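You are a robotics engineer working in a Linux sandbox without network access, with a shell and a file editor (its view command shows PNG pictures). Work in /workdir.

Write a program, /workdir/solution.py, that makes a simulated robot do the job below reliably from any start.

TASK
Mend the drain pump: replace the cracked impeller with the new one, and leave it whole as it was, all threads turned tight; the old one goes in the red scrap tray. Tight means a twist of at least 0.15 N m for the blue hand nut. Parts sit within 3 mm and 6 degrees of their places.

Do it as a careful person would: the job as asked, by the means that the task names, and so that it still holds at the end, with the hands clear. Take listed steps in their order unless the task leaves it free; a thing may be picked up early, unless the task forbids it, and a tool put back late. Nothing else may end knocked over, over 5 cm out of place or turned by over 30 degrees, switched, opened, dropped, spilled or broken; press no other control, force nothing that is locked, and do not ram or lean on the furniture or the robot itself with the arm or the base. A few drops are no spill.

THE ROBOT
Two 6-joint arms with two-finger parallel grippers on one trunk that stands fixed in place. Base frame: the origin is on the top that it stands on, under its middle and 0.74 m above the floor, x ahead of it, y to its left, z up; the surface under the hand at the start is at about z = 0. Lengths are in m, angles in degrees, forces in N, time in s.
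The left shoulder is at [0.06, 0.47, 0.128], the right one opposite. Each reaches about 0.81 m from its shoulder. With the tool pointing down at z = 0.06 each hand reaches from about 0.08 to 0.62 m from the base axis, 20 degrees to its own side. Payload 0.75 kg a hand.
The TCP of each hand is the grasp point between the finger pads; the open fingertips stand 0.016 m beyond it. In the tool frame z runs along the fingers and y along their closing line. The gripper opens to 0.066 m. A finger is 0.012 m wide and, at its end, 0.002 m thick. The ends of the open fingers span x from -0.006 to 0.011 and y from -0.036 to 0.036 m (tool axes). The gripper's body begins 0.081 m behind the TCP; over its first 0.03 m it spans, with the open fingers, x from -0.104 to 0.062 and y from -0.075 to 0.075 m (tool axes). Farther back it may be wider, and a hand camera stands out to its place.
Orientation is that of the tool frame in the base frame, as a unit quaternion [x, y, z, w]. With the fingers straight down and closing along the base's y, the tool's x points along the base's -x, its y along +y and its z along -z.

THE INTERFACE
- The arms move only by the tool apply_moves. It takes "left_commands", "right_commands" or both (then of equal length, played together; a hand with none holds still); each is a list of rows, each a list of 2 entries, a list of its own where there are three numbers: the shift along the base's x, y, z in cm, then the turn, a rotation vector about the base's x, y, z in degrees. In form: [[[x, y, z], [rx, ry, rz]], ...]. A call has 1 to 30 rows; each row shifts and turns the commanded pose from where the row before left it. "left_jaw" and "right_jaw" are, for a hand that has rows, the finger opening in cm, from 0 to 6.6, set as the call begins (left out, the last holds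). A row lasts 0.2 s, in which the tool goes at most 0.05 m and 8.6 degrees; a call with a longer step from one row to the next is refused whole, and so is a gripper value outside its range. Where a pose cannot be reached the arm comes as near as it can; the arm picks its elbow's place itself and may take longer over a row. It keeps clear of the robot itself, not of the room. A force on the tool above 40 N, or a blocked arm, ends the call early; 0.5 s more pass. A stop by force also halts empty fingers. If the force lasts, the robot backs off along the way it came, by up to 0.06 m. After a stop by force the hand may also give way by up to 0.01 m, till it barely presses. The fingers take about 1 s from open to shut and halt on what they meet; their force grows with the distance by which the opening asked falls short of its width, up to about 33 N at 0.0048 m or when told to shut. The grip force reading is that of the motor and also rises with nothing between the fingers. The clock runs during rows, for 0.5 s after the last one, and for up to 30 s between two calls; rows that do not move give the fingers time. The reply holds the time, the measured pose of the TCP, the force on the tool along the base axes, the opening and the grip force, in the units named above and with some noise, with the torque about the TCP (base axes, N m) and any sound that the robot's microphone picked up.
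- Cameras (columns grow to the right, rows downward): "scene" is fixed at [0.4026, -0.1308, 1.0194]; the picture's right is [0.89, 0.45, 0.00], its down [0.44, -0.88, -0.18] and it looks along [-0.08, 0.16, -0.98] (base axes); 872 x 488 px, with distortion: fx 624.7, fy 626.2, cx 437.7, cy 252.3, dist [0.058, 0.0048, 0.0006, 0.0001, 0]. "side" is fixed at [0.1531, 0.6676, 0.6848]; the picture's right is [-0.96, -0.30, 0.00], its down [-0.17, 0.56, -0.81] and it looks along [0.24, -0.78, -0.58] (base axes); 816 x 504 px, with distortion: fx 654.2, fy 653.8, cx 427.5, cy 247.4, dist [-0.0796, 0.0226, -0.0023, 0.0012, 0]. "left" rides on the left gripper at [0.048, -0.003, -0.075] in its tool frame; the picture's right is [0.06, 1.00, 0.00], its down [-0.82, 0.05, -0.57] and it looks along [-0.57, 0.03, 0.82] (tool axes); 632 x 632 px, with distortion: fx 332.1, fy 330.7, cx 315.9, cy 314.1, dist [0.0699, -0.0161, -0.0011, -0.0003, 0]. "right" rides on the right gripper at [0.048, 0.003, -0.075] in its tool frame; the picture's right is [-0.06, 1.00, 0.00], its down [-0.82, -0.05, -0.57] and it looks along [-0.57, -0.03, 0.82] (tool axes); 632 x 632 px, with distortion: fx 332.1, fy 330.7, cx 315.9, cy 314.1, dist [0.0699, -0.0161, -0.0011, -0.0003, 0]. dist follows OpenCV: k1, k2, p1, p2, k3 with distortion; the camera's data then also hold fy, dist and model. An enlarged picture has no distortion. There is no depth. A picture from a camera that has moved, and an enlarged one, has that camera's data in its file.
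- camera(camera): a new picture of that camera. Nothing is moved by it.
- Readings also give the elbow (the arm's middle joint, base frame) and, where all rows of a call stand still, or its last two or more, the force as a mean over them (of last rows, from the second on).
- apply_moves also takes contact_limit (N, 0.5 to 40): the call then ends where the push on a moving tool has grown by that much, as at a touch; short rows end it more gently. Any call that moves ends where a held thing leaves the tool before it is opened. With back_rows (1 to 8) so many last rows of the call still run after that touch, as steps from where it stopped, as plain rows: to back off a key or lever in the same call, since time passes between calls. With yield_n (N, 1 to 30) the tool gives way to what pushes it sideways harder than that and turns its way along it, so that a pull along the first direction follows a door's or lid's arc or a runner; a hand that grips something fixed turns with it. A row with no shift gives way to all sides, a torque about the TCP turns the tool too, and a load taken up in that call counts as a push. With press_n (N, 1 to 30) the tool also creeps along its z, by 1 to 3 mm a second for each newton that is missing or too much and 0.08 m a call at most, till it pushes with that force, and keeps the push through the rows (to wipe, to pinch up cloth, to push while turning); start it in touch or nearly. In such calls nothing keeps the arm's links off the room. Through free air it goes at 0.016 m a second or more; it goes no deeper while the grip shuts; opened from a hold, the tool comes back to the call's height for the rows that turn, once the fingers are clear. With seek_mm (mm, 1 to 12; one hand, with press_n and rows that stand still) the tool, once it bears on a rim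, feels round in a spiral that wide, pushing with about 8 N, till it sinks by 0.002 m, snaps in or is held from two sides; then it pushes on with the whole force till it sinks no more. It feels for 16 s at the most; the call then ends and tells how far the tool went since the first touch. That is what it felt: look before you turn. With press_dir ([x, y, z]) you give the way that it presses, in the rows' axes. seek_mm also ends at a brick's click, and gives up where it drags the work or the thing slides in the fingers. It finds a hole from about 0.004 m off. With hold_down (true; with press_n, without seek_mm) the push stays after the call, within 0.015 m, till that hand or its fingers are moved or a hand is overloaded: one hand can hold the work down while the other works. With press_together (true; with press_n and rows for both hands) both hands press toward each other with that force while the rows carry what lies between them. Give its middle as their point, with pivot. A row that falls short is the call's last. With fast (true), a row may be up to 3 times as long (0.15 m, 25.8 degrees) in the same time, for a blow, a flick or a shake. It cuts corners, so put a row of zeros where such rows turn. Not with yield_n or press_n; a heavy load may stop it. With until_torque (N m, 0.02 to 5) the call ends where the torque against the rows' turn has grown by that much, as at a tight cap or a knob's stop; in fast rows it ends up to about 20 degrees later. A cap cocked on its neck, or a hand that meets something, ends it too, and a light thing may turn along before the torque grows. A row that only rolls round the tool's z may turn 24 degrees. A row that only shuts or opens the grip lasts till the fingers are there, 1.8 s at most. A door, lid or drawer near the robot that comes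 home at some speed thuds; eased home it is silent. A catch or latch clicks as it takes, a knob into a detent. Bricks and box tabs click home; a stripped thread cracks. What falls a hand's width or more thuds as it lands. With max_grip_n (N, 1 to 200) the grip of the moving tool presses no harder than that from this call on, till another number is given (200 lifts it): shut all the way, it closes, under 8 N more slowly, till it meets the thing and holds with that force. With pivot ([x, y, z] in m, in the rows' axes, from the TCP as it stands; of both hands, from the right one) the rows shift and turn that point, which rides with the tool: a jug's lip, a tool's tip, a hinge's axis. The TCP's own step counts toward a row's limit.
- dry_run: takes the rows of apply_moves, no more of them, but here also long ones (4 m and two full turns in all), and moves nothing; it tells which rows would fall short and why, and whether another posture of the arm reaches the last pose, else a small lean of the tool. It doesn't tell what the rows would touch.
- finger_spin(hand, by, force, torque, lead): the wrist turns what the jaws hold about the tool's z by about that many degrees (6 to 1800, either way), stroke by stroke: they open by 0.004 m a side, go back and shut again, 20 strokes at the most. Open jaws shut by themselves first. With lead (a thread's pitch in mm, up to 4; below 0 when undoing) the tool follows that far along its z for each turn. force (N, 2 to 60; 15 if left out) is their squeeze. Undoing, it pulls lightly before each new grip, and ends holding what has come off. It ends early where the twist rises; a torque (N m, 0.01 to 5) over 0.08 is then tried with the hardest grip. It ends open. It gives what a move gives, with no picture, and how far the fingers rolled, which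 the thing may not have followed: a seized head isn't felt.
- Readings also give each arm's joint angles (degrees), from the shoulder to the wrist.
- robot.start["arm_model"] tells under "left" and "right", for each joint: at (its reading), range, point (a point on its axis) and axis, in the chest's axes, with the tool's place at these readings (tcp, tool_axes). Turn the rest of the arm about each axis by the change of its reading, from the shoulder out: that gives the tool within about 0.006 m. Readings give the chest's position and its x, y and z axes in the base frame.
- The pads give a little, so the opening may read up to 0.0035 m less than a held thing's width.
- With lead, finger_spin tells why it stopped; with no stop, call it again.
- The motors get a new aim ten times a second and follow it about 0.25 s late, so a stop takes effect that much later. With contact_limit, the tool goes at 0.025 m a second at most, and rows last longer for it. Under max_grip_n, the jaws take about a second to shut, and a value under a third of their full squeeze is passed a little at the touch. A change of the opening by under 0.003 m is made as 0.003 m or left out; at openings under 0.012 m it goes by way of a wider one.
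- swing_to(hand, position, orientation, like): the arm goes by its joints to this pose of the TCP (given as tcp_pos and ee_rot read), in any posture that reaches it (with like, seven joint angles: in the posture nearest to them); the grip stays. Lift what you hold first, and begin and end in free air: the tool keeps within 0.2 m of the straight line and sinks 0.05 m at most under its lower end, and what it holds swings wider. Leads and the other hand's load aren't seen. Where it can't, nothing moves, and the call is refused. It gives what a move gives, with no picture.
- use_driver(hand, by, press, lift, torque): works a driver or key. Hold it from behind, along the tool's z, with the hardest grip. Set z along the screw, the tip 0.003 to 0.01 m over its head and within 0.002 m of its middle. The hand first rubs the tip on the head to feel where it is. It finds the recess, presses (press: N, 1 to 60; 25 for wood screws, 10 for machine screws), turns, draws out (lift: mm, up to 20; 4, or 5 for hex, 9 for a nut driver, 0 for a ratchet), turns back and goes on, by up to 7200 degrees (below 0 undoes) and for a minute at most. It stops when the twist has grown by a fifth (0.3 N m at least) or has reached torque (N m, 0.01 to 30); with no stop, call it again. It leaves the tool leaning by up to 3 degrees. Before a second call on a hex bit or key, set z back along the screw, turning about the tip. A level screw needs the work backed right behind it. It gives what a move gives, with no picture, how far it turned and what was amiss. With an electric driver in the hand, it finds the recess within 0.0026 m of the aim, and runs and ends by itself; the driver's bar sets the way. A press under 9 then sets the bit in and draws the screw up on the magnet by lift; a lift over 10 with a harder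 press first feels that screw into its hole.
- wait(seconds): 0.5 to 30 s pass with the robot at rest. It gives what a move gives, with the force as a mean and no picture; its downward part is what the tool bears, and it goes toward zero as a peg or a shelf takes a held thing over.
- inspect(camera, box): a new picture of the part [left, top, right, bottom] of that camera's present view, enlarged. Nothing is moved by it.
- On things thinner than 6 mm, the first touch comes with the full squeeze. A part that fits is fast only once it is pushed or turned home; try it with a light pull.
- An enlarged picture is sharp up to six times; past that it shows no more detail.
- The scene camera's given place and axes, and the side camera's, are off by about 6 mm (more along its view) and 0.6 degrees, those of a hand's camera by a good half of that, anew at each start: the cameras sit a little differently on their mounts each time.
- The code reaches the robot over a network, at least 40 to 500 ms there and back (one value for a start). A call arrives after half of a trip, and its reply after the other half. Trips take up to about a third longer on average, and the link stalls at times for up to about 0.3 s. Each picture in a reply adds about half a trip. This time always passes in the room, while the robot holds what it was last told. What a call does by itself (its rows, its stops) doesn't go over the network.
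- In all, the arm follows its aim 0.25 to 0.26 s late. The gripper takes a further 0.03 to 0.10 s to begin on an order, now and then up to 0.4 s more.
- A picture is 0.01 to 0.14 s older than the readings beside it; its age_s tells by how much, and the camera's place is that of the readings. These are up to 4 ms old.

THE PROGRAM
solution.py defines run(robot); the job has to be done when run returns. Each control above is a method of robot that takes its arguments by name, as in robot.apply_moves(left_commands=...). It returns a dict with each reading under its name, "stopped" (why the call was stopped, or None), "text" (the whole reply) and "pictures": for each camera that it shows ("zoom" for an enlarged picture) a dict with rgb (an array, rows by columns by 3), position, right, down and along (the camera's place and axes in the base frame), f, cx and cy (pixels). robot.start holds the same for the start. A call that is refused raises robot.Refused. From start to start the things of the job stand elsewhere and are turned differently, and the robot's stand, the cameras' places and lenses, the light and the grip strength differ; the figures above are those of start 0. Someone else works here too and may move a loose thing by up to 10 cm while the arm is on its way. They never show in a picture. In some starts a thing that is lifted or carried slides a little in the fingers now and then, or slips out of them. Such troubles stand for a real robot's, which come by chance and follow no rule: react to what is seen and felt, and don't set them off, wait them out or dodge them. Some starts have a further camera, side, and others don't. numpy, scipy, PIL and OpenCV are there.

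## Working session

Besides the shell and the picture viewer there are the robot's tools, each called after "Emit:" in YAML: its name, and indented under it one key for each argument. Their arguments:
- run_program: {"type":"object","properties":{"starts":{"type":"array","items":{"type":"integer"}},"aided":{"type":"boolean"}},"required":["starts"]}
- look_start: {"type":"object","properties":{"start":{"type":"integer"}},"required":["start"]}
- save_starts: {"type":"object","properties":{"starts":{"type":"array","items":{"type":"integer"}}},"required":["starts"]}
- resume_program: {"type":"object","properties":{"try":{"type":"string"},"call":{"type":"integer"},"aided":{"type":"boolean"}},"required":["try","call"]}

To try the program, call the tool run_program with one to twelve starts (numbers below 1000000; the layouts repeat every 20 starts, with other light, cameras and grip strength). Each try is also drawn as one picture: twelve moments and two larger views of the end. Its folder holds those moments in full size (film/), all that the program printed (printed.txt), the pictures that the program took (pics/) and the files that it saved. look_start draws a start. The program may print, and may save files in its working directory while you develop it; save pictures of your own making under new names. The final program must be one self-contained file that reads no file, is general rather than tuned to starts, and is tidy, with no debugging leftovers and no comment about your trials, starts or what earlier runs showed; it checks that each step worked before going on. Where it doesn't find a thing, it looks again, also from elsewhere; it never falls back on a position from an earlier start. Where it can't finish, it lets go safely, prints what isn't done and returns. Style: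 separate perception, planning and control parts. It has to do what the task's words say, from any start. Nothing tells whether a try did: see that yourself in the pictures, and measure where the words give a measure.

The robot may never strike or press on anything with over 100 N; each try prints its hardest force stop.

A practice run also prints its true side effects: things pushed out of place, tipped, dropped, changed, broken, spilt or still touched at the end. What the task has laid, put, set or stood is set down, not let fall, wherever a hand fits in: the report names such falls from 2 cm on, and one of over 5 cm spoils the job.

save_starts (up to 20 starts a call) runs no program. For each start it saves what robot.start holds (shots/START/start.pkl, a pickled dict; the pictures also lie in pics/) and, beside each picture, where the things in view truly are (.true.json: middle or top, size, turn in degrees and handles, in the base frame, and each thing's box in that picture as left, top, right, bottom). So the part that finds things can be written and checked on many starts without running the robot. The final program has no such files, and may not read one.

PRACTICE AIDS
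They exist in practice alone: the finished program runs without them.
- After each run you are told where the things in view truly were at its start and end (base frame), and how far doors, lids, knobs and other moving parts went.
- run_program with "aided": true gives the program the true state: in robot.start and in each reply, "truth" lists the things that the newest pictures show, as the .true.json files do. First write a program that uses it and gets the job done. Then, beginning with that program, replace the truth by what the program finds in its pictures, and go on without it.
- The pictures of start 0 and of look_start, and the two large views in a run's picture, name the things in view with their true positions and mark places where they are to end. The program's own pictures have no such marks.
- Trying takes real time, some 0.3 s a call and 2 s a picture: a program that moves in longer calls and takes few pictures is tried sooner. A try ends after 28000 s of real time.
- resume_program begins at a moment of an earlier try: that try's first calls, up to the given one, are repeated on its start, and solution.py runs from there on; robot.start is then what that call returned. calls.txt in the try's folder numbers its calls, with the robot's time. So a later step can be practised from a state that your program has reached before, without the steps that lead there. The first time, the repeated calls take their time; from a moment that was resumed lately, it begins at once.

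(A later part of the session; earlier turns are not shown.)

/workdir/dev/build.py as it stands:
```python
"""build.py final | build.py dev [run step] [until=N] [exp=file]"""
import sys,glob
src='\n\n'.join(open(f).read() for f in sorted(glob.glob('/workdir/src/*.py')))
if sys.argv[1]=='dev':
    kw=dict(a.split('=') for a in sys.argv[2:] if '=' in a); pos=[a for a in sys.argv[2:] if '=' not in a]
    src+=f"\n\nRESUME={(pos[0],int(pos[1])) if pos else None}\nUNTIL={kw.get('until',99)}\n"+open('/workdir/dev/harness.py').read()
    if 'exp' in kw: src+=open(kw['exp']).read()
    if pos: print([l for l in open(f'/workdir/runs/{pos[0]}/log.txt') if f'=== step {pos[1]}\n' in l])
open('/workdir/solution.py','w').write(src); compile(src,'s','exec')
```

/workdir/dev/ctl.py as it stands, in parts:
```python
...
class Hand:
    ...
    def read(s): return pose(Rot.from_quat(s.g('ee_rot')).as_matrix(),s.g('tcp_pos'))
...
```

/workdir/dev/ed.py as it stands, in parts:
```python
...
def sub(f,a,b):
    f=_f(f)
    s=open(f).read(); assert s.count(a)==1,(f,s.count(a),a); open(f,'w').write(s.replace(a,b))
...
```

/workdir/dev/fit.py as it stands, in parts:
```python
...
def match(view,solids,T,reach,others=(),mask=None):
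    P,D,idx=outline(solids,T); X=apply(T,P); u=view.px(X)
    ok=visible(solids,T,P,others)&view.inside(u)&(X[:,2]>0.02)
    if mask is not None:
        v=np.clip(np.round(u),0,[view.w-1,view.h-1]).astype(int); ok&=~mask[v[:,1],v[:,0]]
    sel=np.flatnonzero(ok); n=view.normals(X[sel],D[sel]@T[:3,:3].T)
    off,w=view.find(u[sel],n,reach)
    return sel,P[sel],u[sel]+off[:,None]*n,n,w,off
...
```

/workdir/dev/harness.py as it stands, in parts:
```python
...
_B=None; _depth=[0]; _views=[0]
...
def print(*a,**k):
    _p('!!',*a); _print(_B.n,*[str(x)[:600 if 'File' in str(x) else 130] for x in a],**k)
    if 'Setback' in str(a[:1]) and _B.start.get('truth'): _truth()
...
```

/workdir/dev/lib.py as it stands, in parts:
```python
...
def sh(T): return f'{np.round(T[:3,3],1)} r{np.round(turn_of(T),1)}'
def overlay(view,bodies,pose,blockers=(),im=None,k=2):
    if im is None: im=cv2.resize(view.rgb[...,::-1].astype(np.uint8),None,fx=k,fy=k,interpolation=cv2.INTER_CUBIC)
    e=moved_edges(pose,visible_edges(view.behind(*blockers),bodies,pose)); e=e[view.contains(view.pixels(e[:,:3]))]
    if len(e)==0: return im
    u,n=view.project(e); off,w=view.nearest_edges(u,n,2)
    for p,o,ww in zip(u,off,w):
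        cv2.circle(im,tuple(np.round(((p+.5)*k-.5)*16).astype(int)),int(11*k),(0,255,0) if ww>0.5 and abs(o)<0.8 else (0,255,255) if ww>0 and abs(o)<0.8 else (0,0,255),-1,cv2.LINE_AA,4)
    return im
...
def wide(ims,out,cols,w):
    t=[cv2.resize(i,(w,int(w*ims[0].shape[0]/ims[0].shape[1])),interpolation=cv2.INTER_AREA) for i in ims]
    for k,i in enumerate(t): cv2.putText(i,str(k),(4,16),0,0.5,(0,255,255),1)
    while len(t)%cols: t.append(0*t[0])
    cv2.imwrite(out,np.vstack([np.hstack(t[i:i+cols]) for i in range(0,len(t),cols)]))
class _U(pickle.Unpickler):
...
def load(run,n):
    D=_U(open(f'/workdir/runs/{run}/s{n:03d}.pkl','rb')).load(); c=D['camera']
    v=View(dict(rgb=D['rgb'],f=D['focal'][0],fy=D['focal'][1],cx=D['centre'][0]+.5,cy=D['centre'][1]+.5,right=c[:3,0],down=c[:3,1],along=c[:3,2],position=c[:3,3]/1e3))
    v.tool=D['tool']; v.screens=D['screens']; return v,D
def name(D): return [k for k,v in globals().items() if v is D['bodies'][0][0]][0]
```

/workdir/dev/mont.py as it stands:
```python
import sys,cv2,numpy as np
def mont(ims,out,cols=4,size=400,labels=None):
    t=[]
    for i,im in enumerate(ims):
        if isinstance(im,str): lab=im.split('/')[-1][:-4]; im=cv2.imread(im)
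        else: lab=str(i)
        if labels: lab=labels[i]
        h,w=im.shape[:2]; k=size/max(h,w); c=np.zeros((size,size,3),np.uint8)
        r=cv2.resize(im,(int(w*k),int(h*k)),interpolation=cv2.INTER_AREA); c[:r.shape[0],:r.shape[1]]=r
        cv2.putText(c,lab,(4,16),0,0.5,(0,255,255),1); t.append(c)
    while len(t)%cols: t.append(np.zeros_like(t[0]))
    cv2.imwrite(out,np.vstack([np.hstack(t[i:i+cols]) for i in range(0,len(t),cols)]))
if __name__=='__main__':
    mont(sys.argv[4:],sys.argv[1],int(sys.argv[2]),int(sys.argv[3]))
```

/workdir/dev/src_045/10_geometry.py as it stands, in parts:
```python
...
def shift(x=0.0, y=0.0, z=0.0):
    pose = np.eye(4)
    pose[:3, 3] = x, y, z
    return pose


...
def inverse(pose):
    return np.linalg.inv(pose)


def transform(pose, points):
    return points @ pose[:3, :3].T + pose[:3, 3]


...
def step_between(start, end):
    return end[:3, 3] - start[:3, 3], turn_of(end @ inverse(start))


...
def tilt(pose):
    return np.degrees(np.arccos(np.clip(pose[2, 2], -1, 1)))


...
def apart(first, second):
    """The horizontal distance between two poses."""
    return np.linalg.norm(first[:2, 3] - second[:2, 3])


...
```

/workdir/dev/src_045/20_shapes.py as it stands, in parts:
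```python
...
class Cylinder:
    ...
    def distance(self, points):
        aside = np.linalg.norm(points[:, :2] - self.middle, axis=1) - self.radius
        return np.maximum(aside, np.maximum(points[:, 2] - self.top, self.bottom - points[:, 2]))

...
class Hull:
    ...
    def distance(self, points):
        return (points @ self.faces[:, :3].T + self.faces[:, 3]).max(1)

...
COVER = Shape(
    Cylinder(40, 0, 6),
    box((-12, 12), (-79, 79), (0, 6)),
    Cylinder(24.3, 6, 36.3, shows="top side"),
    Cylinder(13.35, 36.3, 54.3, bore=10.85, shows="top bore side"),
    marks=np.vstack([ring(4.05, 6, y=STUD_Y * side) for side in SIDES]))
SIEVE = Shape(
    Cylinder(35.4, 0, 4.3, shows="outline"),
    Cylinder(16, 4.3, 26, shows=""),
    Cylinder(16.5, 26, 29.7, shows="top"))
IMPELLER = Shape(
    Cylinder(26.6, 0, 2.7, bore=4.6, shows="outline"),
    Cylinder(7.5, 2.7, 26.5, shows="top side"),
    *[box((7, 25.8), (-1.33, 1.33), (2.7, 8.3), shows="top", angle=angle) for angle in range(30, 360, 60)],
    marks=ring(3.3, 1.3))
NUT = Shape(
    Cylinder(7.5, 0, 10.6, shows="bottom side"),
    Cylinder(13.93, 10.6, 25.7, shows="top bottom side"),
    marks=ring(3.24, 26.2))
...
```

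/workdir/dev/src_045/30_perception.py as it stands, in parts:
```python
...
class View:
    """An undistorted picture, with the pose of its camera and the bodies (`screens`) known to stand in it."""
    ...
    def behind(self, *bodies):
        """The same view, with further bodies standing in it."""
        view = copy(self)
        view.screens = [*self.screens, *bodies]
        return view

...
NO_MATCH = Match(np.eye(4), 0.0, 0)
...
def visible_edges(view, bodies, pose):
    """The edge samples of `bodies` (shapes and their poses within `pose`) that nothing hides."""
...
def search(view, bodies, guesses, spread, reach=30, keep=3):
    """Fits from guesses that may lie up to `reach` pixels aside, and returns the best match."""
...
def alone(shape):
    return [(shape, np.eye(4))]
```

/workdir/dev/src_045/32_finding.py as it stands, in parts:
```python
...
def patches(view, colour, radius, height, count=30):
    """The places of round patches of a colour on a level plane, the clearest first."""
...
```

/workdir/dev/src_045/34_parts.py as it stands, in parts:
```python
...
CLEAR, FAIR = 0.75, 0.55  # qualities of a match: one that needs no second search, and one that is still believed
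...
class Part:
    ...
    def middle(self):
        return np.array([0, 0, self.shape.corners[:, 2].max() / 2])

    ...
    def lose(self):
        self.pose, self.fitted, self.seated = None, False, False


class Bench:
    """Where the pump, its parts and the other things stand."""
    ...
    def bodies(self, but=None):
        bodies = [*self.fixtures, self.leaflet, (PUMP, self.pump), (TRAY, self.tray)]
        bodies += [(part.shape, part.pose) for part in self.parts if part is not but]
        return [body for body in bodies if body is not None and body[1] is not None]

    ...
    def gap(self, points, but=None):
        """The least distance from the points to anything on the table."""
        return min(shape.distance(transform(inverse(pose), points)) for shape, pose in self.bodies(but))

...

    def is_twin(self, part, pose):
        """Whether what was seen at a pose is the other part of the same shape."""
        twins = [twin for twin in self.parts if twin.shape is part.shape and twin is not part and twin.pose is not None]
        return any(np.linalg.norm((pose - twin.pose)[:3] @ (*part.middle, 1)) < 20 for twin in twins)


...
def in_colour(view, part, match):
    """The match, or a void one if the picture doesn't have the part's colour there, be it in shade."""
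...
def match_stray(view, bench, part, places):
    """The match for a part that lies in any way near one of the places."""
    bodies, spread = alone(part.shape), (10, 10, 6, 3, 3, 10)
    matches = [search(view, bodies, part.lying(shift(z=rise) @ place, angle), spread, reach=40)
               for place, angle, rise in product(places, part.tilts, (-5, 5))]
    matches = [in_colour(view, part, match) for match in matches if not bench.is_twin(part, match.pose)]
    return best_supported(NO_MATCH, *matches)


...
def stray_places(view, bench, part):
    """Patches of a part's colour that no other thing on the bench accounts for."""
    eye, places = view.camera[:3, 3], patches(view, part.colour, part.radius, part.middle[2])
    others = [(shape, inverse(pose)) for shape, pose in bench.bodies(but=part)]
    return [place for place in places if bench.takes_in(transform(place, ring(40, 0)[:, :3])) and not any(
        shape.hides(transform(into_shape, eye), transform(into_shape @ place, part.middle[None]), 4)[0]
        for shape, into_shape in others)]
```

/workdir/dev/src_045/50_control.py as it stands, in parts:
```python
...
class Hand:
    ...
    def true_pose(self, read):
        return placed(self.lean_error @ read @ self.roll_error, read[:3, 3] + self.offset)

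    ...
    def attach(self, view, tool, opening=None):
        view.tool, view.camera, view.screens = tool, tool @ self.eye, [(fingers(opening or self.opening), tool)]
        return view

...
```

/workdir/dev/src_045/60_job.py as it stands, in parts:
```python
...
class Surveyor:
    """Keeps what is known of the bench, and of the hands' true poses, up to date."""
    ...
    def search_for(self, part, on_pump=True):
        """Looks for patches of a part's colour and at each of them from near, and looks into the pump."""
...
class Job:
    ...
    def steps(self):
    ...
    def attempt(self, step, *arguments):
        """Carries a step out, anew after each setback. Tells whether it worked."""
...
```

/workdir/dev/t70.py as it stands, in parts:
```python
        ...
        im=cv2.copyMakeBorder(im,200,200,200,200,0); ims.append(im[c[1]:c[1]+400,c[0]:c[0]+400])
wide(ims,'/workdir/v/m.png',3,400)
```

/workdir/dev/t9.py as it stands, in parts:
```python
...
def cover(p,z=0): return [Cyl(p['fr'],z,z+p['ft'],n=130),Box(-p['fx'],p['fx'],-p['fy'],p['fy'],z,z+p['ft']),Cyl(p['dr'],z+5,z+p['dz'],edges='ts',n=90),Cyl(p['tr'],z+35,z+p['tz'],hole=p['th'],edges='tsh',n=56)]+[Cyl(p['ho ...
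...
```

```bash
cd /workdir; cat src/30_perception.py; cat dev/lib.py
```

```text
# ======================================================================================
# Perception: fitting shapes to the edges in a picture
# ======================================================================================

BEIGE = (0.09, -0.22, 5.0)  # the table's usual tints


class View:
    """An undistorted picture, with the pose of its camera and the bodies (`screens`) known to stand in it."""

    def __init__(self, picture):
        self.rgb = np.asarray(picture["rgb"], np.float32)
        self.size = np.array(self.rgb.shape[1::-1])
        self.focal = np.array([picture["f"], picture.get("fy", picture["f"])], float)
        self.centre = np.array([picture["cx"], picture["cy"]]) - 0.5
        self.camera = from_axes([picture["right"], picture["down"], picture["along"]],
                                1000 * np.array(picture["position"]))
        self.tones = cv2.GaussianBlur(24 * np.sqrt(self.rgb + 8), (0, 0), 0.8)
        self.screens, self.gate = [], np.ones(self.rgb.shape[:2], np.float32)

    @cached_property
    def tints(self):
        """How much redder, bluer and lighter than the table each pixel is, as logarithms."""
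        logs = np.log(cv2.GaussianBlur(self.rgb, (0, 0), 1) + 4)
        tints = np.dstack([logs[..., 0] - logs[..., 1], logs[..., 2] - logs[..., 1], logs.mean(2)])
        table = tints[(np.abs(tints - BEIGE) < (0.22, 0.2, 1.2)).all(2) & (tints[..., 1] < tints[..., 0] - 0.15)]
        return np.moveaxis(tints - np.median(np.vstack([table[::7], BEIGE]), 0), 2, 0)

    def mask(self, colour):
        return colour(*self.tints).astype(np.float32)

    def only(self, colour):
        """The same view, in which only those edges count that touch this colour."""
        view = copy(self)
        view.gate = cv2.dilate(self.mask(colour), np.ones((7, 7)))
        view.tints = self.tints
        return view

    def behind(self, *bodies):
        """The same view, with further bodies standing in it."""
        view = copy(self)
        view.screens = [*self.screens, *bodies]
        return view

    def pixels(self, points):
        local = transform(inverse(self.camera), points)
        return local[:, :2] / np.maximum(local[:, 2:], 0.1) * self.focal + self.centre

    def project(self, edges):
        """Where edge samples lie in the picture, and the normals across them."""
        pixels = self.pixels(edges[:, :3])
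        along = unit(self.pixels(edges[:, :3] + 0.1 * edges[:, 3:]) - pixels)
        return pixels, np.c_[-along[:, 1], along[:, 0]]

    def contains(self, pixels, border=3):
        return ((pixels > border) & (pixels < self.size - 1 - border)).all(-1)

    def nearest_edges(self, pixels, normals, reach):
        """For each pixel the offset along its normal to the likeliest edge, and that edge's weight."""
        offsets = np.arange(-reach - 2, reach + 2.1, 0.5)
        profiles = 0
        for aside in (-1.5, 1.5, 0):
            middles = pixels + aside * np.c_[normals[:, 1], -normals[:, 0]]
            spots = (middles[:, None] + offsets[:, None] * normals[:, None]).astype(np.float32)
            profiles += cv2.remap(self.tones, spots, None, cv2.INTER_CUBIC, borderMode=cv2.BORDER_REPLICATE) / 3
        slopes = np.linalg.norm(profiles[:, 2:] - profiles[:, :-2], axis=2)
        before, here, after, offsets = slopes[:, :-2], slopes[:, 1:-1], slopes[:, 2:], offsets[2:-2]
        allowed = cv2.remap(self.gate, spots, None, cv2.INTER_NEAREST)[:, 2:-2]
        peaks = allowed * (here > before) * (here >= after) * (here > 3)
        scores = peaks * np.sqrt(np.minimum(here, 40)) * np.exp(-0.5 * (offsets / (0.6 * reach)) ** 2)
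        best = np.arange(len(pixels)), scores.argmax(1)
        refinement = 0.25 * (before - after)[best] / np.minimum((before - 2 * here + after)[best], -1e-6)
        found = scores[best] > 0
        return found * (offsets[best[1]] + refinement), found * np.minimum(here[best] / 15, 1)

    def edge_directions(self):
        """At half size: the doubled angle of each pixel's gradient, as a vector that fades where it is faint."""
        small = cv2.resize(self.tones, None, fx=0.5, fy=0.5, interpolation=cv2.INTER_AREA)
        small = cv2.GaussianBlur(small, (0, 0), 1.2)
        across, down = cv2.Sobel(small, -1, 1, 0) / 8, cv2.Sobel(small, -1, 0, 1) / 8
        xx, xy, yy = (across * across).sum(2), (across * down).sum(2), (down * down).sum(2)
        return np.stack([xx - yy, 2 * xy]) / (xx + yy + 30) * cv2.resize(self.gate, xx.shape[::-1])


@dataclass
class Match:
    """A fitted pose, with the share of the shape's visible edge samples that lie on edges of the picture."""
    pose: np.ndarray
    quality: float
    samples: int

    @property
    def support(self):
        """How much of the picture speaks for the match; this compares matches that show different edges."""
        return (self.quality - 0.45) * self.samples


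NO_MATCH = Match(np.eye(4), 0.0, 0)
CLOSE = (8, 5, 3, 2, 2)  # how many pixels aside a fit looks in each of its rounds, when the guess is a good one


def best(*matches):
    return max(matches, key=lambda match: match.quality)


def best_supported(*matches):
    return max(matches, key=lambda match: match.support)


def visible_edges(view, bodies, pose):
    """The edge samples of `bodies` (shapes and their poses within `pose`) that nothing hides."""
    eye = view.camera[:3, 3]
    edges = np.vstack([moved_edges(place, shape.outline(transform(inverse(pose @ place), eye)))
                       for shape, place in bodies])
    points = transform(pose, edges[:, :3])
    seen = ((points - eye) @ view.camera[:3, 2] > 20) & view.contains(view.pixels(points))
    screens = [(shape, pose @ place, -0.1) for shape, place in bodies] + [(*body, 0.6) for body in view.screens]
    for shape, place, growth in screens:
        into_shape = inverse(place)
        seen[seen] = ~shape.hides(transform(into_shape, eye), transform(into_shape, points[seen]), growth)
    return edges[seen]


def fit(view, bodies, guess, spread, reaches=(12, 8, 5, 3, 2, 2)):
    """Slides the bodies' edges onto those in the picture.

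    `spread` tells how far the guess may be off: three shifts and three turns, along the base's axes.
    """
    pose, stiffness = guess, np.diag(1 / np.square(spread, dtype=float))
    for reach in reaches:
        edges = visible_edges(view, bodies, pose)
        if len(edges) < 20:
            return Match(guess, 0.0, 0)
        pixels, normals = view.project(moved_edges(pose, edges))
        offsets, weights = view.nearest_edges(pixels, normals, reach)
        targets = pixels + offsets[:, None] * normals
        for _ in range(4):
            points = transform(pose, edges[:, :3])
            pixels, depths = view.pixels(points), transform(inverse(view.camera), points)[:, 2:]
            misses = ((targets - pixels) * normals).sum(1)
            by_shift = np.c_[normals * view.focal, ((view.centre - pixels) * normals).sum(1)] / depths
            by_shift = by_shift @ view.camera[:3, :3].T
            slopes = np.c_[by_shift, np.radians(np.cross(points - pose[:3, 3], by_shift))]
            trust = weights / (1 + (misses / (0.2 * reach)) ** 2) ** 2
            step = np.linalg.solve(slopes.T @ (trust[:, None] * slopes) + stiffness,
                                   slopes.T @ (trust * misses) - stiffness @ np.hstack(step_between(guess, pose)))
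            pose = stepped(pose, step[:3], step[3:])
    return Match(pose, float(np.mean(weights * (np.abs(misses) < 1.2))), len(edges))


def polish(view, bodies, match, spread):
    """Fits anew from poses round a match while that improves it, since a fit may catch on neighbouring edges."""
    ray = unit(match.pose[:3, 3] - view.camera[:3, 3])
    nudges = [(ray * depth, np.zeros(3)) for depth in (-5, -2.5, 2.5, 5)]
    nudges += [(np.zeros(3), axis * angle) for axis, limit in zip(np.eye(3), spread[3:])
               for angle in (-6, -2.5, 2.5, 6) if abs(angle) <= 1.5 * limit]
    for _ in range(4):
        if not 0.2 < match.quality < 0.88:
            break
        better = best(*[fit(view, bodies, stepped(match.pose, *nudge), spread, CLOSE) for nudge in nudges])
        if better.quality < match.quality + 0.015:
            break
        match = better
    return match


def search(view, bodies, guesses, spread, reach=30, keep=3):
    """Fits from guesses that may lie up to `reach` pixels aside, and returns the best match."""
    span = reach // 2
    directions = np.pad(view.edge_directions(), ((0, 0), (span, span), (span, span)))
    windows = np.lib.stride_tricks.sliding_window_view(directions, (2 * span + 1, 2 * span + 1), (1, 2))
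    starts = []
    for guess in guesses:
        edges = moved_edges(guess, visible_edges(view, bodies, guess))
        edges = edges[::1 + len(edges) // 300]
        if len(edges) < 20:
            continue
        pixels, normals = view.project(edges)
        columns, rows = np.round(pixels / 2).astype(int).T
        doubled = np.array([normals[:, 0] ** 2 - normals[:, 1] ** 2, 2 * normals.prod(1)], np.float32)
        scores = np.einsum("an,anij->ij", doubled, windows[:, rows, columns]) / len(edges)
        aside = 2 * (np.array(np.unravel_index(scores.argmax(), scores.shape))[::-1] - span)
        depth = transform(inverse(view.camera), edges[:, :3])[:, 2].mean()
        starts.append((scores.max(), shift(*view.camera[:3, :2] @ (aside / view.focal * depth)) @ guess))
    starts.sort(key=lambda start: -start[0])
    matches = [fit(view, bodies, start, spread) for _, start in starts[:keep]]
    return polish(view, bodies, best(Match(guesses[0], 0.0, 0), *matches), spread)


def alone(shape):
    return [(shape, np.eye(4))]
"""dev helpers: loads the program's parts into this namespace"""
import glob,pickle,sys,os
for _f in sorted(glob.glob('/workdir/src/*.py')): exec(compile(open(_f).read(),_f,'exec'))
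np.set_printoptions(linewidth=200,suppress=True,precision=2)
from mont import mont
def sh(T): return f'{np.round(T[:3,3],1)} r{np.round(turn_of(T),1)}'
def overlay(view,bodies,pose,blockers=(),im=None,k=2):
    if im is None: im=cv2.resize(view.rgb[...,::-1].astype(np.uint8),None,fx=k,fy=k,interpolation=cv2.INTER_CUBIC)
    e=moved_edges(pose,visible_edges(view.behind(*blockers),bodies,pose)); e=e[view.contains(view.pixels(e[:,:3]))]
    if len(e)==0: return im
    u,n=view.project(e); off,w=view.nearest_edges(u,n,2)
    for p,o,ww in zip(u,off,w):
        cv2.circle(im,tuple(np.round(((p+.5)*k-.5)*16).astype(int)),int(11*k),(0,255,0) if ww>0.5 and abs(o)<0.8 else (0,255,255) if ww>0 and abs(o)<0.8 else (0,0,255),-1,cv2.LINE_AA,4)
    return im
def mm(T): T=T.copy(); T[:3,3]*=1e3; return T
def dims(items,model,p,free,reaches=(6,4,3,2,2)):
    """items: (view,pose,spread,blockers); coordinate-free joint fit of dimensions and poses"""
    p=dict(p); poses=[i[1] for i in items]; nf=len(free)
    for reach in reaches:
      for it in range(2):
        B=model(p); Bk=[model({**p,k:p[k]+0.05}) for k in free]; N=nf+6*len(items); H=np.zeros((N,N)); g=np.zeros(N); R=[]
        for i,(v,T0,sp,bl) in enumerate(items):
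            T=poses[i]; e=moved_edges(T,visible_edges(v,B,T)); e=e[v.contains(v.pixels(e[:,:3]))]; u,n=v.project(e); r,w=v.nearest_edges(u,n,reach); R.append(r[w>.5])
            d=transform(inverse(v.camera),e[:,:3])[:,2:]; G=np.c_[n*v.focal,((v.centre-u)*n).sum(1)]/d@v.camera[:3,:3].T
            Jm=np.zeros((len(r),N)); Jm[:,nf+6*i:nf+6*i+6]=np.c_[G,np.radians(np.cross(e[:,:3]-T[:3,3],G))]
            from scipy.spatial import cKDTree
            for k in range(nf):
                f=moved_edges(T,visible_edges(v,Bk[k],T)); dd,j=cKDTree(f*[1,1,1,5,5,5]).query(e*[1,1,1,5,5,5]); dv=f[j,:3]-e[:,:3]
                Jm[:,k]=np.where(dd<0.3,(dv*G).sum(1)/0.05,0)
            W=w/(1+(r/(0.25*reach))**2)**2; H+=Jm.T@(W[:,None]*Jm); g+=Jm.T@(W*r)
            s=slice(nf+6*i,nf+6*i+6); K=np.diag(1/np.square(sp,dtype=float)); H[s,s]+=K; g[s]-=K@np.hstack(step_between(T0,T))
        H[:nf,:nf]+=np.eye(nf); x=np.linalg.solve(H,g)
        for k in range(nf): p[free[k]]+=x[k]
        poses=[stepped(T,x[nf+6*i:nf+6*i+3],x[nf+6*i+3:nf+6*i+6]) for i,T in enumerate(poses)]
    sd=np.sqrt(np.diag(np.linalg.inv(H))); print('med',np.median(np.abs(np.hstack(R))).round(2),' '.join(f'{k}={p[k]:.2f}({s:.2f})' for k,s in zip(free,sd)))
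    return p,poses
def rest(k): return pickle.load(open(glob.glob(f'/workdir/runs/01[45]_start{k}/rest.pkl')[0],'rb'))
def bgr(v): return np.clip(v.rgb[...,::-1],0,255).astype(np.uint8).copy()
def wide(ims,out,cols,w):
    t=[cv2.resize(i,(w,int(w*ims[0].shape[0]/ims[0].shape[1])),interpolation=cv2.INTER_AREA) for i in ims]
    for k,i in enumerate(t): cv2.putText(i,str(k),(4,16),0,0.5,(0,255,255),1)
    while len(t)%cols: t.append(0*t[0])
    cv2.imwrite(out,np.vstack([np.hstack(t[i:i+cols]) for i in range(0,len(t),cols)]))
class _U(pickle.Unpickler):
    def persistent_load(s,k): return globals().get(k)
def load(run,n):
    D=_U(open(f'/workdir/runs/{run}/s{n:03d}.pkl','rb')).load(); c=D['camera']
    v=View(dict(rgb=D['rgb'],f=D['focal'][0],fy=D['focal'][1],cx=D['centre'][0]+.5,cy=D['centre'][1]+.5,right=c[:3,0],down=c[:3,1],along=c[:3,2],position=c[:3,3]/1e3))
    v.tool=D['tool']; v.screens=D['screens']; return v,D
def name(D): return [k for k,v in globals().items() if v is D['bodies'][0][0]][0]
```

Emit:
run_program:
  starts: [136]
  aided: true

```text
start 136: the program ran to its end; ended at 444 s after 335 calls; force stops 0; side effects: none; picture: runs/046_start136/film.png
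truly, at the start (base frame, m): new impeller middle [0.301, -0.085, 0.014], turned 68.0 degrees; fluff sieve middle [0.28, 0.05, 0.103], turned -90.0 degrees; pump cover middle [0.28, 0.05, 0.121], turned -90.0 degrees; blue hand nut middle [0.28, 0.116, 0.113], turned -90.0 degrees; blue hand nut middle [0.28, -0.016, 0.113], turned -90.0 degrees; red scrap tray top [0.331, -0.247, 0.003], turned 138.0 degrees; red scrap tray middle [0.331, -0.247, 0.018], turned 138.0 degrees; leaflet middle [0.57, 0.105, 0.133], turned -86.0 degrees
truly, at the end (base frame, m): new impeller middle [0.28, 0.05, 0.092], turned 31.0 degrees; fluff sieve middle [0.319, 0.244, 0.015], turned -89.0 degrees; pump cover middle [0.101, 0.105, 0.027], turned -89.0 degrees; blue hand nut middle [0.181, 0.225, 0.013], turned -153.0 degrees; blue hand nut middle [0.12, -0.076, 0.013], turned -158.0 degrees; cracked impeller middle [0.331, -0.247, 0.018], turned -133.0 degrees; red scrap tray top [0.331, -0.247, 0.003], turned 138.0 degrees; leaflet middle [0.57, 0.105, 0.133], turned -86.0 degrees; red scrap tray middle [0.331, -0.247, 0.018], turned 138.0 degrees
```

```bash
cd /workdir; cat runs/045_start136/pics/366_zoom.json; cat > dev/t60.py <<'E'
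import json
exec(open('/workdir/dev/lib.py').read())
from lib import _U as _UU
E
sed -i '$d' dev/t60.py; cat >> dev/t60.py <<'E'
job,_=_U(open('/workdir/runs/046_start136/job6.pkl','rb')).load(); b=job.bench
def pic(n,run='045_start136'):
    d=json.load(open(f'/workdir/runs/{run}/pics/{n}_zoom.json')); d['rgb']=cv2.imread(f'/workdir/runs/{run}/pics/{n}_zoom.png')[...,::-1]
    return View(d)
for p in b.parts: print(p.name,None if p.pose is None else sh(p.pose))
part=b.new_impeller; part.lose()
v=pic(359); v.camera=job.eyes.scene_error@v.camera
print([np.round(p[:2,3]) for p in patches(v,part.colour,part.radius,part.middle[2])])
print('stray',[np.round(p[:2,3]) for p in stray_places(v,b,part)])
ims=[]
for n in (366,369,386,389,406,410):
    v=pic(n); best_=None
    for h in job.hands[:1]:
        v=h.attach(v,h.true_pose(v.camera@inverse(h.given_eye)),66)
    m=search(v,alone(COVER),[b.cover.pose],(10,10,6,3,3,10),reach=60); print(n,'cover',round(m.quality,2),step_between(b.cover.pose,m.pose))
    w=v.behind(*b.bodies(but=part)); pl=stray_places(w,b,part); print('  places',[np.round(p[:2,3]) for p in pl])
    m=match_stray(w,b,part,pl[:2] or [shift(80,110)]); print('  match',round(m.quality,2),m.samples,sh(m.pose),'gap',round(b.gap(transform(m.pose,part.shape.corners),but=part),1))
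    ims.append(overlay(w,alone(part.shape),m.pose))
wide(ims,'/workdir/v/m.png',3,420)
E
PYTHONPATH=dev python3 dev/t60.py
```

```text
{"position": [0.032, 0.152, 0.1776], "right": [-0.0272, 0.9996, 0.0005], "down": [0.7949, 0.0213, 0.6064], "along": [0.6062, 0.0169, -0.7952], "f": 346.2, "cx": 315.6, "cy": 313.3, "age_s": 0.105}Traceback (most recent call last):
  File "/workdir/dev/t60.py", line 2, in <module>
    exec(open('/workdir/dev/lib.py').read())
    ~~~~^^^^^^^^^^^^^^^^^^^^^^^^^^^^^^^^^^^^
  File "<string>", line 3, in <module>
  File "/workdir/src/10_geometry.py", line 16, in <module>
    import cv2
ModuleNotFoundError: No module named 'cv2'
```

```bash
cd /workdir; python3 dev/t60.py
```

```text
hand nut [181.  218.8   1.8] r[0.  0.  0.3]
hand nut [119.2 -79.5   0.9] r[0.  0.  0.3]
cover [100.5  97.5   0.7] r[0.  0.  0.6]
sieve [320.2 242.4   1.1] r[0.  0.  0.4]
cracked impeller [ 334.7 -253.8    3.8] r[  0.    0.  -42.2]
new impeller [302.8 -91.3  -0.1] r[ 0.   0.  39.1]
[array([570., 132.]), array([ 606., -378.]), array([106., 152.]), array([494., 218.]), array([110.,  52.]), array([490., 174.]), array([ 598., -338.]), array([ 618., -438.]), array([ 530., -154.]), array([496., 134.]), array([ 592., -236.]), array([ 602., -280.]), array([ 586., -118.]), array([500.,  16.]), array([566.,  52.]), array([82., 82.]), array([576.,  92.]), array([302., 228.]), array([ 596., -156.]), array([576., -80.]), array([ 624., -478.]), array([ 592., -196.]), array([512.,  98.]), array([ 544., -192.]), array([554., 168.]), array([574., -10.]), array([532., -40.]), array([ 518., -116.]), array([ 634., -516.]), array([-32.,  14.])]
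stray [array([106., 152.]), array([110.,  52.])]
366 cover 0.77 (array([-2.15, -5.36, -0.33]), array([-1.33, -0.49,  2.89]))
  places [array([106.,  34.])]
  match 0.0 0 [0. 0. 0.] r[0. 0. 0.] gap -26.5
369 cover 0.8 (array([-2.07, -5.64, -1.37]), array([-0.76, -0.38,  3.08]))
  places [array([208., -60.]), array([66., 90.])]
  match 0.6 73 [88.2 95.6 34.4] r[142.7 -10.4 -67.1] gap -10.2
386 cover 0.78 (array([-2.14, -5.09, -0.17]), array([-1.38, -0.66,  2.9 ]))
  places [array([106.,  34.])]
  match 0.0 0 [0. 0. 0.] r[0. 0. 0.] gap -26.5
389 cover 0.82 (array([-2.22, -5.82, -1.48]), array([-0.98, -0.31,  3.1 ]))
  places [array([216., -58.]), array([62., 90.])]
  match 0.84 160 [223.5 -65.1   0.5] r[-0.3  1.2 37.2] gap 24.0
406 cover 0.81 (array([-2.12, -5.11,  0.11]), array([-1.34, -0.46,  2.88]))
  places [array([106.,  36.])]
  match 0.0 0 [0. 0. 0.] r[0. 0. 0.] gap -26.5
410 cover 0.8 (array([-1.43, -5.74, -0.71]), array([-1.  , -0.46,  3.04]))
  places [array([218., -58.]), array([64., 88.])]
  match 0.81 173 [223.7 -64.1   2.2] r[-0.6  0.2 38.5] gap 23.2
```

```bash
cd /workdir; cat > dev/t61.py <<'E'
exec(open('/workdir/dev/lib.py').read())
import re
from multiprocessing import Pool
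B=Bench([np.zeros(3)])
def one(run):
    out=[];cur=None;group=[]
    def flush():
        nonlocal group
        ms=[]
        for n in group:
            v,D=load(run,n)
            if tuple(D['spread'])!=(10,10,6,3,3,10): continue
            part=[p for p in B.parts if p.name==cur][0]; m=D['match']
            if m.quality<0.55 or m.samples<40 or in_colour(v,part,m) is NO_MATCH: continue
            pts=transform(m.pose,part.shape.corners)
            gap=min(s.distance(transform(inverse(p),pts)) for s,p in v.screens[1:])
            full=len(visible_edges(v.__class__.__new__(View) if 0 else (lambda w:(setattr(w,'screens',[]),w)[1])(copy(v)),alone(part.shape),m.pose))
            ms.append((m.support,run,n,cur,round(m.quality,2),m.samples,full,round(gap,1),round(pts[:,2].min(),1),round(tilt(m.pose))))
        if ms: out.append(max(ms))
        group=[]
    for l in open(f'/workdir/runs/{run}/log.txt'):
        m=re.search(r'> finds_(at|on_pump) (.*)',l)
        s=re.search(r'search#(\d+) (NUT|COVER|SIEVE|IMPELLER)',l)
        if m: flush(); cur=m.group(2).strip(); on=True
        elif s and cur: group.append(int(s.group(1)))
        elif re.search(r'plan |Setback|=== ',l): flush(); cur=None
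    flush()
    return out
runs=[os.path.basename(os.path.dirname(f)) for f in sorted(glob.glob('/workdir/runs/0[34]*/log.txt')) if glob.glob(os.path.dirname(f)+'/s000.pkl')]
runs=[r for r in runs if int(r[:3])>=34]
with Pool(6) as P: R=sum(P.map(one,runs),[])
pickle.dump(R,open('/workdir/v/strays.pkl','wb'))
print(len(runs),len(R))
for r in sorted(R)[:45]: print(round(r[0]),*r[1:])
print('neg gap'); 
for r in sorted(R)[45:]:
    if r[7]<0: print(round(r[0]),*r[1:])
E
nproc; time python3 dev/t61.py
```

```text
2
55 324
4 036_start86 74 cracked impeller 0.56 40 120 59.6 -24.1 135
5 036_start97 58 hand nut 0.57 45 133 -7.0 110.1 87
6 036_start97 124 hand nut 0.58 43 133 -7.5 111.3 88
8 043_start94 46 new impeller 0.61 47 161 -20.1 -1.6 134
8 036_start73 198 hand nut 0.56 70 134 -6.0 103.4 90
8 043_start94 66 new impeller 0.62 48 158 -23.0 1.6 134
9 036_start73 178 hand nut 0.55 89 133 -5.3 103.0 93
9 044_start80 180 new impeller 0.62 56 134 -10.2 -5.3 132
10 036_start73 188 hand nut 0.59 71 133 -5.3 105.1 88
12 039_start81 160 new impeller 0.64 61 136 -14.8 1.4 136
13 037_start97 143 cover 0.58 95 520 -36.1 9.6 1
13 041_start82 9 new impeller 0.68 56 126 -14.6 101.2 134
14 044_start80 193 new impeller 0.67 62 126 -7.2 -6.5 136
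14 039_start97 70 new impeller 0.65 70 135 -12.5 9.6 132
15 039_start97 75 new impeller 0.65 78 235 -13.7 13.4 4
17 036_start94 35 sieve 0.59 121 164 0.4 104.6 3
17 036_start80 30 hand nut 0.57 143 142 13.3 3.7 178
19 036_start81 32 sieve 0.88 44 122 -0.8 2.3 179
20 036_start81 55 cracked impeller 0.89 45 124 10.5 1.9 135
20 036_start81 61 cracked impeller 0.9 45 123 11.7 3.0 136
21 036_start82 64 cracked impeller 0.88 48 126 35.5 2.5 134
21 036_start82 99 cracked impeller 0.94 42 122 57.8 1.8 136
21 036_start81 50 cracked impeller 0.91 45 125 10.5 1.8 135
21 036_start80 117 cracked impeller 0.86 51 128 31.9 4.8 133
21 036_start80 103 cracked impeller 0.88 49 126 32.3 4.1 133
21 036_start80 110 cracked impeller 0.88 49 126 32.3 2.7 132
21 036_start80 123 cracked impeller 0.89 49 126 33.8 2.2 132
21 036_start80 89 cracked impeller 0.89 49 126 30.2 4.3 134
21 036_start80 95 cracked impeller 0.89 49 127 30.7 4.6 135
22 036_start81 46 cracked impeller 0.95 43 123 12.3 3.5 136
22 036_start97 91 hand nut 0.67 100 143 -0.6 109.7 176
22 036_start81 70 cracked impeller 0.93 45 125 10.7 1.4 135
22 036_start82 105 cracked impeller 0.96 43 123 59.1 0.4 135
22 036_start82 71 cracked impeller 0.91 48 128 35.2 3.2 134
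22 036_start82 82 cracked impeller 0.91 49 127 35.3 3.2 133
23 036_start80 81 cracked impeller 0.91 49 127 29.5 4.9 135
23 036_start81 41 cracked impeller 0.95 46 125 10.8 2.0 135
23 036_start52 75 sieve 0.96 46 122 60.1 -1.7 128
23 036_start52 89 sieve 0.96 46 122 60.3 -2.4 128
23 036_start81 65 cracked impeller 0.96 46 125 10.6 1.0 135
24 036_start52 117 sieve 0.97 46 122 58.8 -1.3 127
25 036_start82 87 cracked impeller 0.94 50 128 34.1 3.9 134
25 036_start52 82 sieve 1.0 46 122 59.6 -1.5 128
25 036_start52 95 sieve 1.0 46 122 61.3 -2.2 127
25 036_start52 103 sieve 1.0 46 122 60.9 -2.4 128
neg gap
27 037_start80 80 cover 0.56 243 296 -1.9 -0.8 118
50 036_start84 43 sieve 0.91 109 187 -2.5 87.2 0
52 037_start97 194 cover 0.62 313 390 -1.6 -17.8 114
58 036_start94 55 cracked impeller 0.7 233 233 -2.9 89.9 11
61 037_start97 177 cover 0.64 328 390 -1.7 -17.6 114
65 037_start97 212 cover 0.64 335 394 -1.7 -10.8 114
74 037_start97 161 cover 0.66 346 393 -1.4 -12.4 114
90 037_start52 34 sieve 0.94 182 187 -0.6 -0.5 8
114 037_start94 60 cracked impeller 0.95 229 229 -7.6 78.2 0
189 037_start52 24 cover 0.83 502 520 -0.7 -0.5 1
225 036_start52 24 cover 0.87 540 553 -1.3 -0.6 1
real	0m25.409s
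user	0m41.196s
sys	0m6.102s
```

```bash
cd /workdir; cat dev/ed.py; cd dev; python3 - <<'E'
from ed import *
sub('34_parts','''    def is_twin(self, part, pose):
        """Whether what was seen at a pose is the other part of the same shape."""
        twins = [twin for twin in self.parts if twin.shape is part.shape and twin is not part and twin.pose is not None]
        return any(np.linalg.norm((pose - twin.pose)[:3] @ (*part.middle, 1)) < 20 for twin in twins)
''','''    def admits(self, part, match):
        """Whether a match can be this part: it is neither its twin, nor a doubtful one inside another thing."""
        twins = [twin for twin in self.parts if twin.shape is part.shape and twin is not part and twin.pose is not None]
        if any(np.linalg.norm((match.pose - twin.pose)[:3] @ (*part.middle, 1)) < 20 for twin in twins):
            return False
        return match.quality > CLEAR or self.gap(transform(match.pose, part.shape.corners), but=part) > -4
''')
sub('34_parts','for match in matches if not bench.is_twin(part, match.pose)]','for match in matches if bench.admits(part, match)]')
E
cd ..; grep -n is_twin src/* dev/*.py | grep -v sol_; python3 dev/t60.py | tail -18
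```

```text
def _f(f):
    f=f if f.endswith('.py') else f+'.py'
    return '/workdir/src/'+f if '/' not in f else f
def sub(f,a,b):
    f=_f(f)
    s=open(f).read(); assert s.count(a)==1,(f,s.count(a),a); open(f,'w').write(s.replace(a,b))
def between(f,a,b,new):
    """replace from the start of a up to (not including) b"""
    f=_f(f)
    s=open(f).read(); assert s.count(a)==1,(f,s.count(a),a); i=s.index(a); j=s.index(b,i+len(a)) if b else len(s); open(f,'w').write(s[:i]+new+s[j:])
366 cover 0.77 (array([-2.15, -5.36, -0.33]), array([-1.33, -0.49,  2.89]))
  places [array([106.,  34.])]
  match 0.0 0 [0. 0. 0.] r[0. 0. 0.] gap -26.5
369 cover 0.8 (array([-2.07, -5.64, -1.37]), array([-0.76, -0.38,  3.08]))
  places [array([208., -60.]), array([66., 90.])]
  match 0.0 0 [0. 0. 0.] r[0. 0. 0.] gap -26.5
386 cover 0.78 (array([-2.14, -5.09, -0.17]), array([-1.38, -0.66,  2.9 ]))
  places [array([106.,  34.])]
  match 0.0 0 [0. 0. 0.] r[0. 0. 0.] gap -26.5
389 cover 0.82 (array([-2.22, -5.82, -1.48]), array([-0.98, -0.31,  3.1 ]))
  places [array([216., -58.]), array([62., 90.])]
  match 0.84 160 [223.5 -65.1   0.5] r[-0.3  1.2 37.2] gap 24.0
406 cover 0.81 (array([-2.12, -5.11,  0.11]), array([-1.34, -0.46,  2.88]))
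  places [array([106.,  36.])]
  match 0.0 0 [0. 0. 0.] r[0. 0. 0.] gap -26.5
410 cover 0.8 (array([-1.43, -5.74, -0.71]), array([-1.  , -0.46,  3.04]))
  places [array([218., -58.]), array([64., 88.])]
  match 0.81 173 [223.7 -64.1   2.2] r[-0.6  0.2 38.5] gap 23.2
```

```bash
cd /workdir; cat > dev/e_hidden.py <<'E'

def experiment(job):
    b=job.bench
    for i,(_,step,a) in enumerate(job.steps()[:5]):
        if not job.attempt(step,*a): return print('FAILED early')
    orig=Surveyor.overviews
    def hands_only(self):
        for v in orig(self):
            if hasattr(v,'tool'): yield v
    Surveyor.overviews=hands_only
    out=[]
    for part in (b.new_impeller,b.sieve,b.cover,*b.nuts):
        was=part.pose; part.lose(); n=_B.n
        try: job.eyes.search_for(part); out.append((part.name[-5:],_B.n-n,round(apart(was,part.pose)),round(tilt(part.pose))))
        except Setback as s: out.append((part.name[-5:],'NOT FOUND',np.round(was[:2,3])))
        part.pose=was
    _print(out)
E
python3 dev/build.py dev exp=dev/e_hidden.py
```

```text
(no output)
```

Emit:
run_program:
  starts: [76,63,65,69,74,79]
  aided: true

```text
start 76: the program ran to its end; ended at 553 s after 345 calls; force stops 0; side effects: none; picture: runs/047_start76/film.png
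truly, at the start (base frame, m): new impeller middle [0.301, -0.085, 0.014], turned 68.0 degrees; fluff sieve middle [0.28, 0.05, 0.103], turned -90.0 degrees; pump cover middle [0.28, 0.05, 0.121], turned -90.0 degrees; blue hand nut middle [0.28, 0.116, 0.113], turned -90.0 degrees; blue hand nut middle [0.28, -0.016, 0.113], turned -90.0 degrees; red scrap tray top [0.331, -0.247, 0.003], turned 138.0 degrees; red scrap tray middle [0.331, -0.247, 0.018], turned 138.0 degrees; leaflet middle [0.57, 0.105, 0.133], turned -86.0 degrees
truly, at the end (base frame, m): new impeller middle [0.301, -0.085, 0.014], turned 68.0 degrees; fluff sieve middle [0.32, 0.245, 0.015], turned -89.0 degrees; pump cover middle [0.102, 0.106, 0.027], turned -89.0 degrees; blue hand nut middle [0.18, 0.227, 0.013], turned -158.0 degrees; blue hand nut middle [0.2, -0.135, 0.013], turned -159.0 degrees; cracked impeller middle [0.28, 0.05, 0.092], turned -90.0 degrees; red scrap tray top [0.331, -0.247, 0.003], turned 138.0 degrees; red scrap tray middle [0.331, -0.247, 0.018], turned 138.0 degrees; leaflet middle [0.57, 0.105, 0.133], turned -86.0 degrees
[('eller', 24, 1, 0), ('sieve', 10, 1, 0), ('cover', 10, 0, 0), ('d nut', 10, 1, 0), ('d nut', 21, 1, 0)]

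start 63: the program ran to its end; ended at 520 s after 336 calls; force stops 0; side effects: none; picture: runs/047_start63/film.png
truly, at the start (base frame, m): new impeller middle [0.179, 0.104, 0.014], turned 162.0 degrees; fluff sieve middle [0.28, 0.1, 0.103], turned -90.0 degrees; pump cover middle [0.28, 0.1, 0.121], turned -90.0 degrees; blue hand nut middle [0.28, 0.166, 0.113], turned -90.0 degrees; blue hand nut middle [0.28, 0.034, 0.113], turned -90.0 degrees; red scrap tray top [0.232, -0.122, 0.003], turned 74.0 degrees; leaflet middle [0.611, 0.158, 0.133], turned -102.0 degrees; red scrap tray middle [0.232, -0.122, 0.018], turned 74.0 degrees
truly, at the end (base frame, m): new impeller middle [0.179, 0.104, 0.014], turned 162.0 degrees; fluff sieve middle [0.102, 0.197, 0.015], turned -92.0 degrees; pump cover middle [0.382, 0.422, 0.027], turned -92.0 degrees; blue hand nut middle [0.403, 0.258, 0.013], turned -165.0 degrees; blue hand nut middle [0.303, 0.3, 0.013], turned -16.0 degrees; cracked impeller middle [0.28, 0.1, 0.092], turned -90.0 degrees; red scrap tray top [0.232, -0.122, 0.003], turned 74.0 degrees; red scrap tray middle [0.232, -0.122, 0.018], turned 74.0 degrees; leaflet middle [0.611, 0.158, 0.133], turned -102.0 degrees
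[('eller', 10, 1, 0), ('sieve', 10, 1, 0), ('cover', 32, 3, 0), ('d nut', 10, 2, 0), ('d nut', 10, 209, 94)]

start 65: the program ran to its end; ended at 631 s after 382 calls; force stops 0; side effects: none; picture: runs/047_start65/film.png
truly, at the start (base frame, m): new impeller middle [0.169, -0.043, 0.014], turned -121.0 degrees; fluff sieve middle [0.28, 0.1, 0.103], turned -90.0 degrees; pump cover middle [0.28, 0.1, 0.121], turned -90.0 degrees; blue hand nut middle [0.28, 0.166, 0.113], turned -90.0 degrees; blue hand nut middle [0.28, 0.034, 0.113], turned -90.0 degrees; red scrap tray top [0.28, -0.24, 0.003], turned -90.0 degrees; red scrap tray middle [0.28, -0.24, 0.018], turned -90.0 degrees; leaflet middle [0.571, 0.014, 0.133], turned -95.0 degrees
truly, at the end (base frame, m): new impeller middle [0.169, -0.043, 0.014], turned -121.0 degrees; fluff sieve middle [0.263, 0.282, 0.015], turned -90.0 degrees; pump cover middle [0.436, 0.495, 0.027], turned -89.0 degrees; blue hand nut middle [0.361, 0.281, 0.013], turned -151.0 degrees; blue hand nut middle [0.101, 0.181, 0.013], turned -15.0 degrees; cracked impeller middle [0.28, 0.1, 0.092], turned -90.0 degrees; red scrap tray top [0.28, -0.24, 0.003], turned -90.0 degrees; red scrap tray middle [0.28, -0.24, 0.018], turned -90.0 degrees
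[('eller', 12, 0, 0), ('sieve', 10, 0, 0), ('cover', 'NOT FOUND', array([442., 399.])), ('d nut', 11, 1, 0), ('d nut', 10, 0, 0)]

start 69: the program ran to its end; ended at 447 s after 331 calls; force stops 0; side effects: none; picture: runs/047_start69/film.png
truly, at the start (base frame, m): new impeller middle [0.292, -0.039, 0.014], turned -57.0 degrees; fluff sieve middle [0.28, 0.1, 0.103], turned -90.0 degrees; pump cover middle [0.28, 0.1, 0.121], turned -90.0 degrees; blue hand nut middle [0.28, 0.166, 0.113], turned -90.0 degrees; blue hand nut middle [0.28, 0.034, 0.113], turned -90.0 degrees; red scrap tray top [0.28, -0.24, 0.003], turned -90.0 degrees; red scrap tray middle [0.28, -0.24, 0.018], turned -90.0 degrees; leaflet middle [0.607, 0.159, 0.133], turned -101.0 degrees
truly, at the end (base frame, m): new impeller middle [0.292, -0.039, 0.014], turned -57.0 degrees; fluff sieve middle [0.422, 0.223, 0.015], turned -90.0 degrees; pump cover middle [0.143, 0.026, 0.027], turned -90.0 degrees; blue hand nut middle [0.108, 0.19, 0.013], turned -167.0 degrees; blue hand nut middle [0.339, 0.283, 0.013], turned -12.0 degrees; cracked impeller middle [0.28, 0.1, 0.092], turned -90.0 degrees; red scrap tray top [0.28, -0.24, 0.003], turned -90.0 degrees; leaflet middle [0.607, 0.159, 0.133], turned -101.0 degrees; red scrap tray middle [0.28, -0.24, 0.018], turned -90.0 degrees
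[('eller', 12, 0, 0), ('sieve', 10, 1, 0), ('cover', 10, 1, 0), ('d nut', 10, 1, 0), ('d nut', 10, 0, 0)]

start 74: the program ran to its end; ended at 734 s after 428 calls; force stops 0; side effects: none; picture: runs/047_start74/film.png
truly, at the start (base frame, m): new impeller middle [0.152, -0.047, 0.014], turned -173.0 degrees; fluff sieve middle [0.18, 0.1, 0.103], turned -90.0 degrees; pump cover middle [0.18, 0.1, 0.121], turned -90.0 degrees; blue hand nut middle [0.18, 0.166, 0.113], turned -90.0 degrees; blue hand nut middle [0.18, 0.034, 0.113], turned -90.0 degrees; red scrap tray top [0.18, -0.24, 0.003], turned -90.0 degrees; leaflet middle [0.512, 0.081, 0.133], turned -78.0 degrees; red scrap tray middle [0.18, -0.24, 0.018], turned -90.0 degrees
truly, at the end (base frame, m): new impeller middle [0.152, -0.047, 0.014], turned -173.0 degrees; fluff sieve middle [0.299, 0.136, 0.015], turned -90.0 degrees; pump cover middle [0.421, 0.46, 0.027], turned -90.0 degrees; blue hand nut middle [0.278, 0.275, 0.013], turned -139.0 degrees; blue hand nut middle [0.32, 0.378, 0.013], turned -14.0 degrees; cracked impeller middle [0.18, 0.1, 0.092], turned -90.0 degrees; red scrap tray top [0.18, -0.24, 0.003], turned -90.0 degrees; leaflet middle [0.512, 0.081, 0.133], turned -78.0 degrees; red scrap tray middle [0.18, -0.24, 0.018], turned -90.0 degrees
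[('eller', 12, 1, 0), ('sieve', 10, 1, 0), ('cover', 'NOT FOUND', array([420., 459.])), ('d nut', 11, 2, 0), ('d nut', 20, 1, 0)]

start 79: the program ran to its end; ended at 533 s after 366 calls; force stops 0; side effects: none; picture: runs/047_start79/film.png
truly, at the start (base frame, m): new impeller middle [0.303, 0.23, 0.014], turned -94.0 degrees; fluff sieve middle [0.28, 0.1, 0.103], turned -90.0 degrees; pump cover middle [0.28, 0.1, 0.121], turned -90.0 degrees; blue hand nut middle [0.28, 0.166, 0.113], turned -90.0 degrees; blue hand nut middle [0.28, 0.034, 0.113], turned -90.0 degrees; red scrap tray top [0.28, -0.24, 0.003], turned -90.0 degrees; leaflet middle [0.513, 0.214, 0.133], turned -78.0 degrees; red scrap tray middle [0.28, -0.24, 0.018], turned -90.0 degrees
truly, at the end (base frame, m): new impeller middle [0.303, 0.23, 0.014], turned -94.0 degrees; fluff sieve middle [0.299, 0.339, 0.015], turned -88.0 degrees; pump cover middle [0.117, -0.099, 0.027], turned -89.0 degrees; blue hand nut middle [0.095, 0.185, 0.013], turned -166.0 degrees; blue hand nut middle [0.097, 0.062, 0.013], turned -12.0 degrees; cracked impeller middle [0.28, 0.1, 0.092], turned -90.0 degrees; red scrap tray top [0.28, -0.24, 0.003], turned -90.0 degrees; red scrap tray middle [0.28, -0.24, 0.018], turned -90.0 degrees; leaflet middle [0.513, 0.214, 0.133], turned -78.0 degrees
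[('eller', 10, 1, 0), ('sieve', 10, 1, 0), ('cover', 12, 1, 0), ('d nut', 10, 1, 0), ('d nut', 10, 2, 0)]
```

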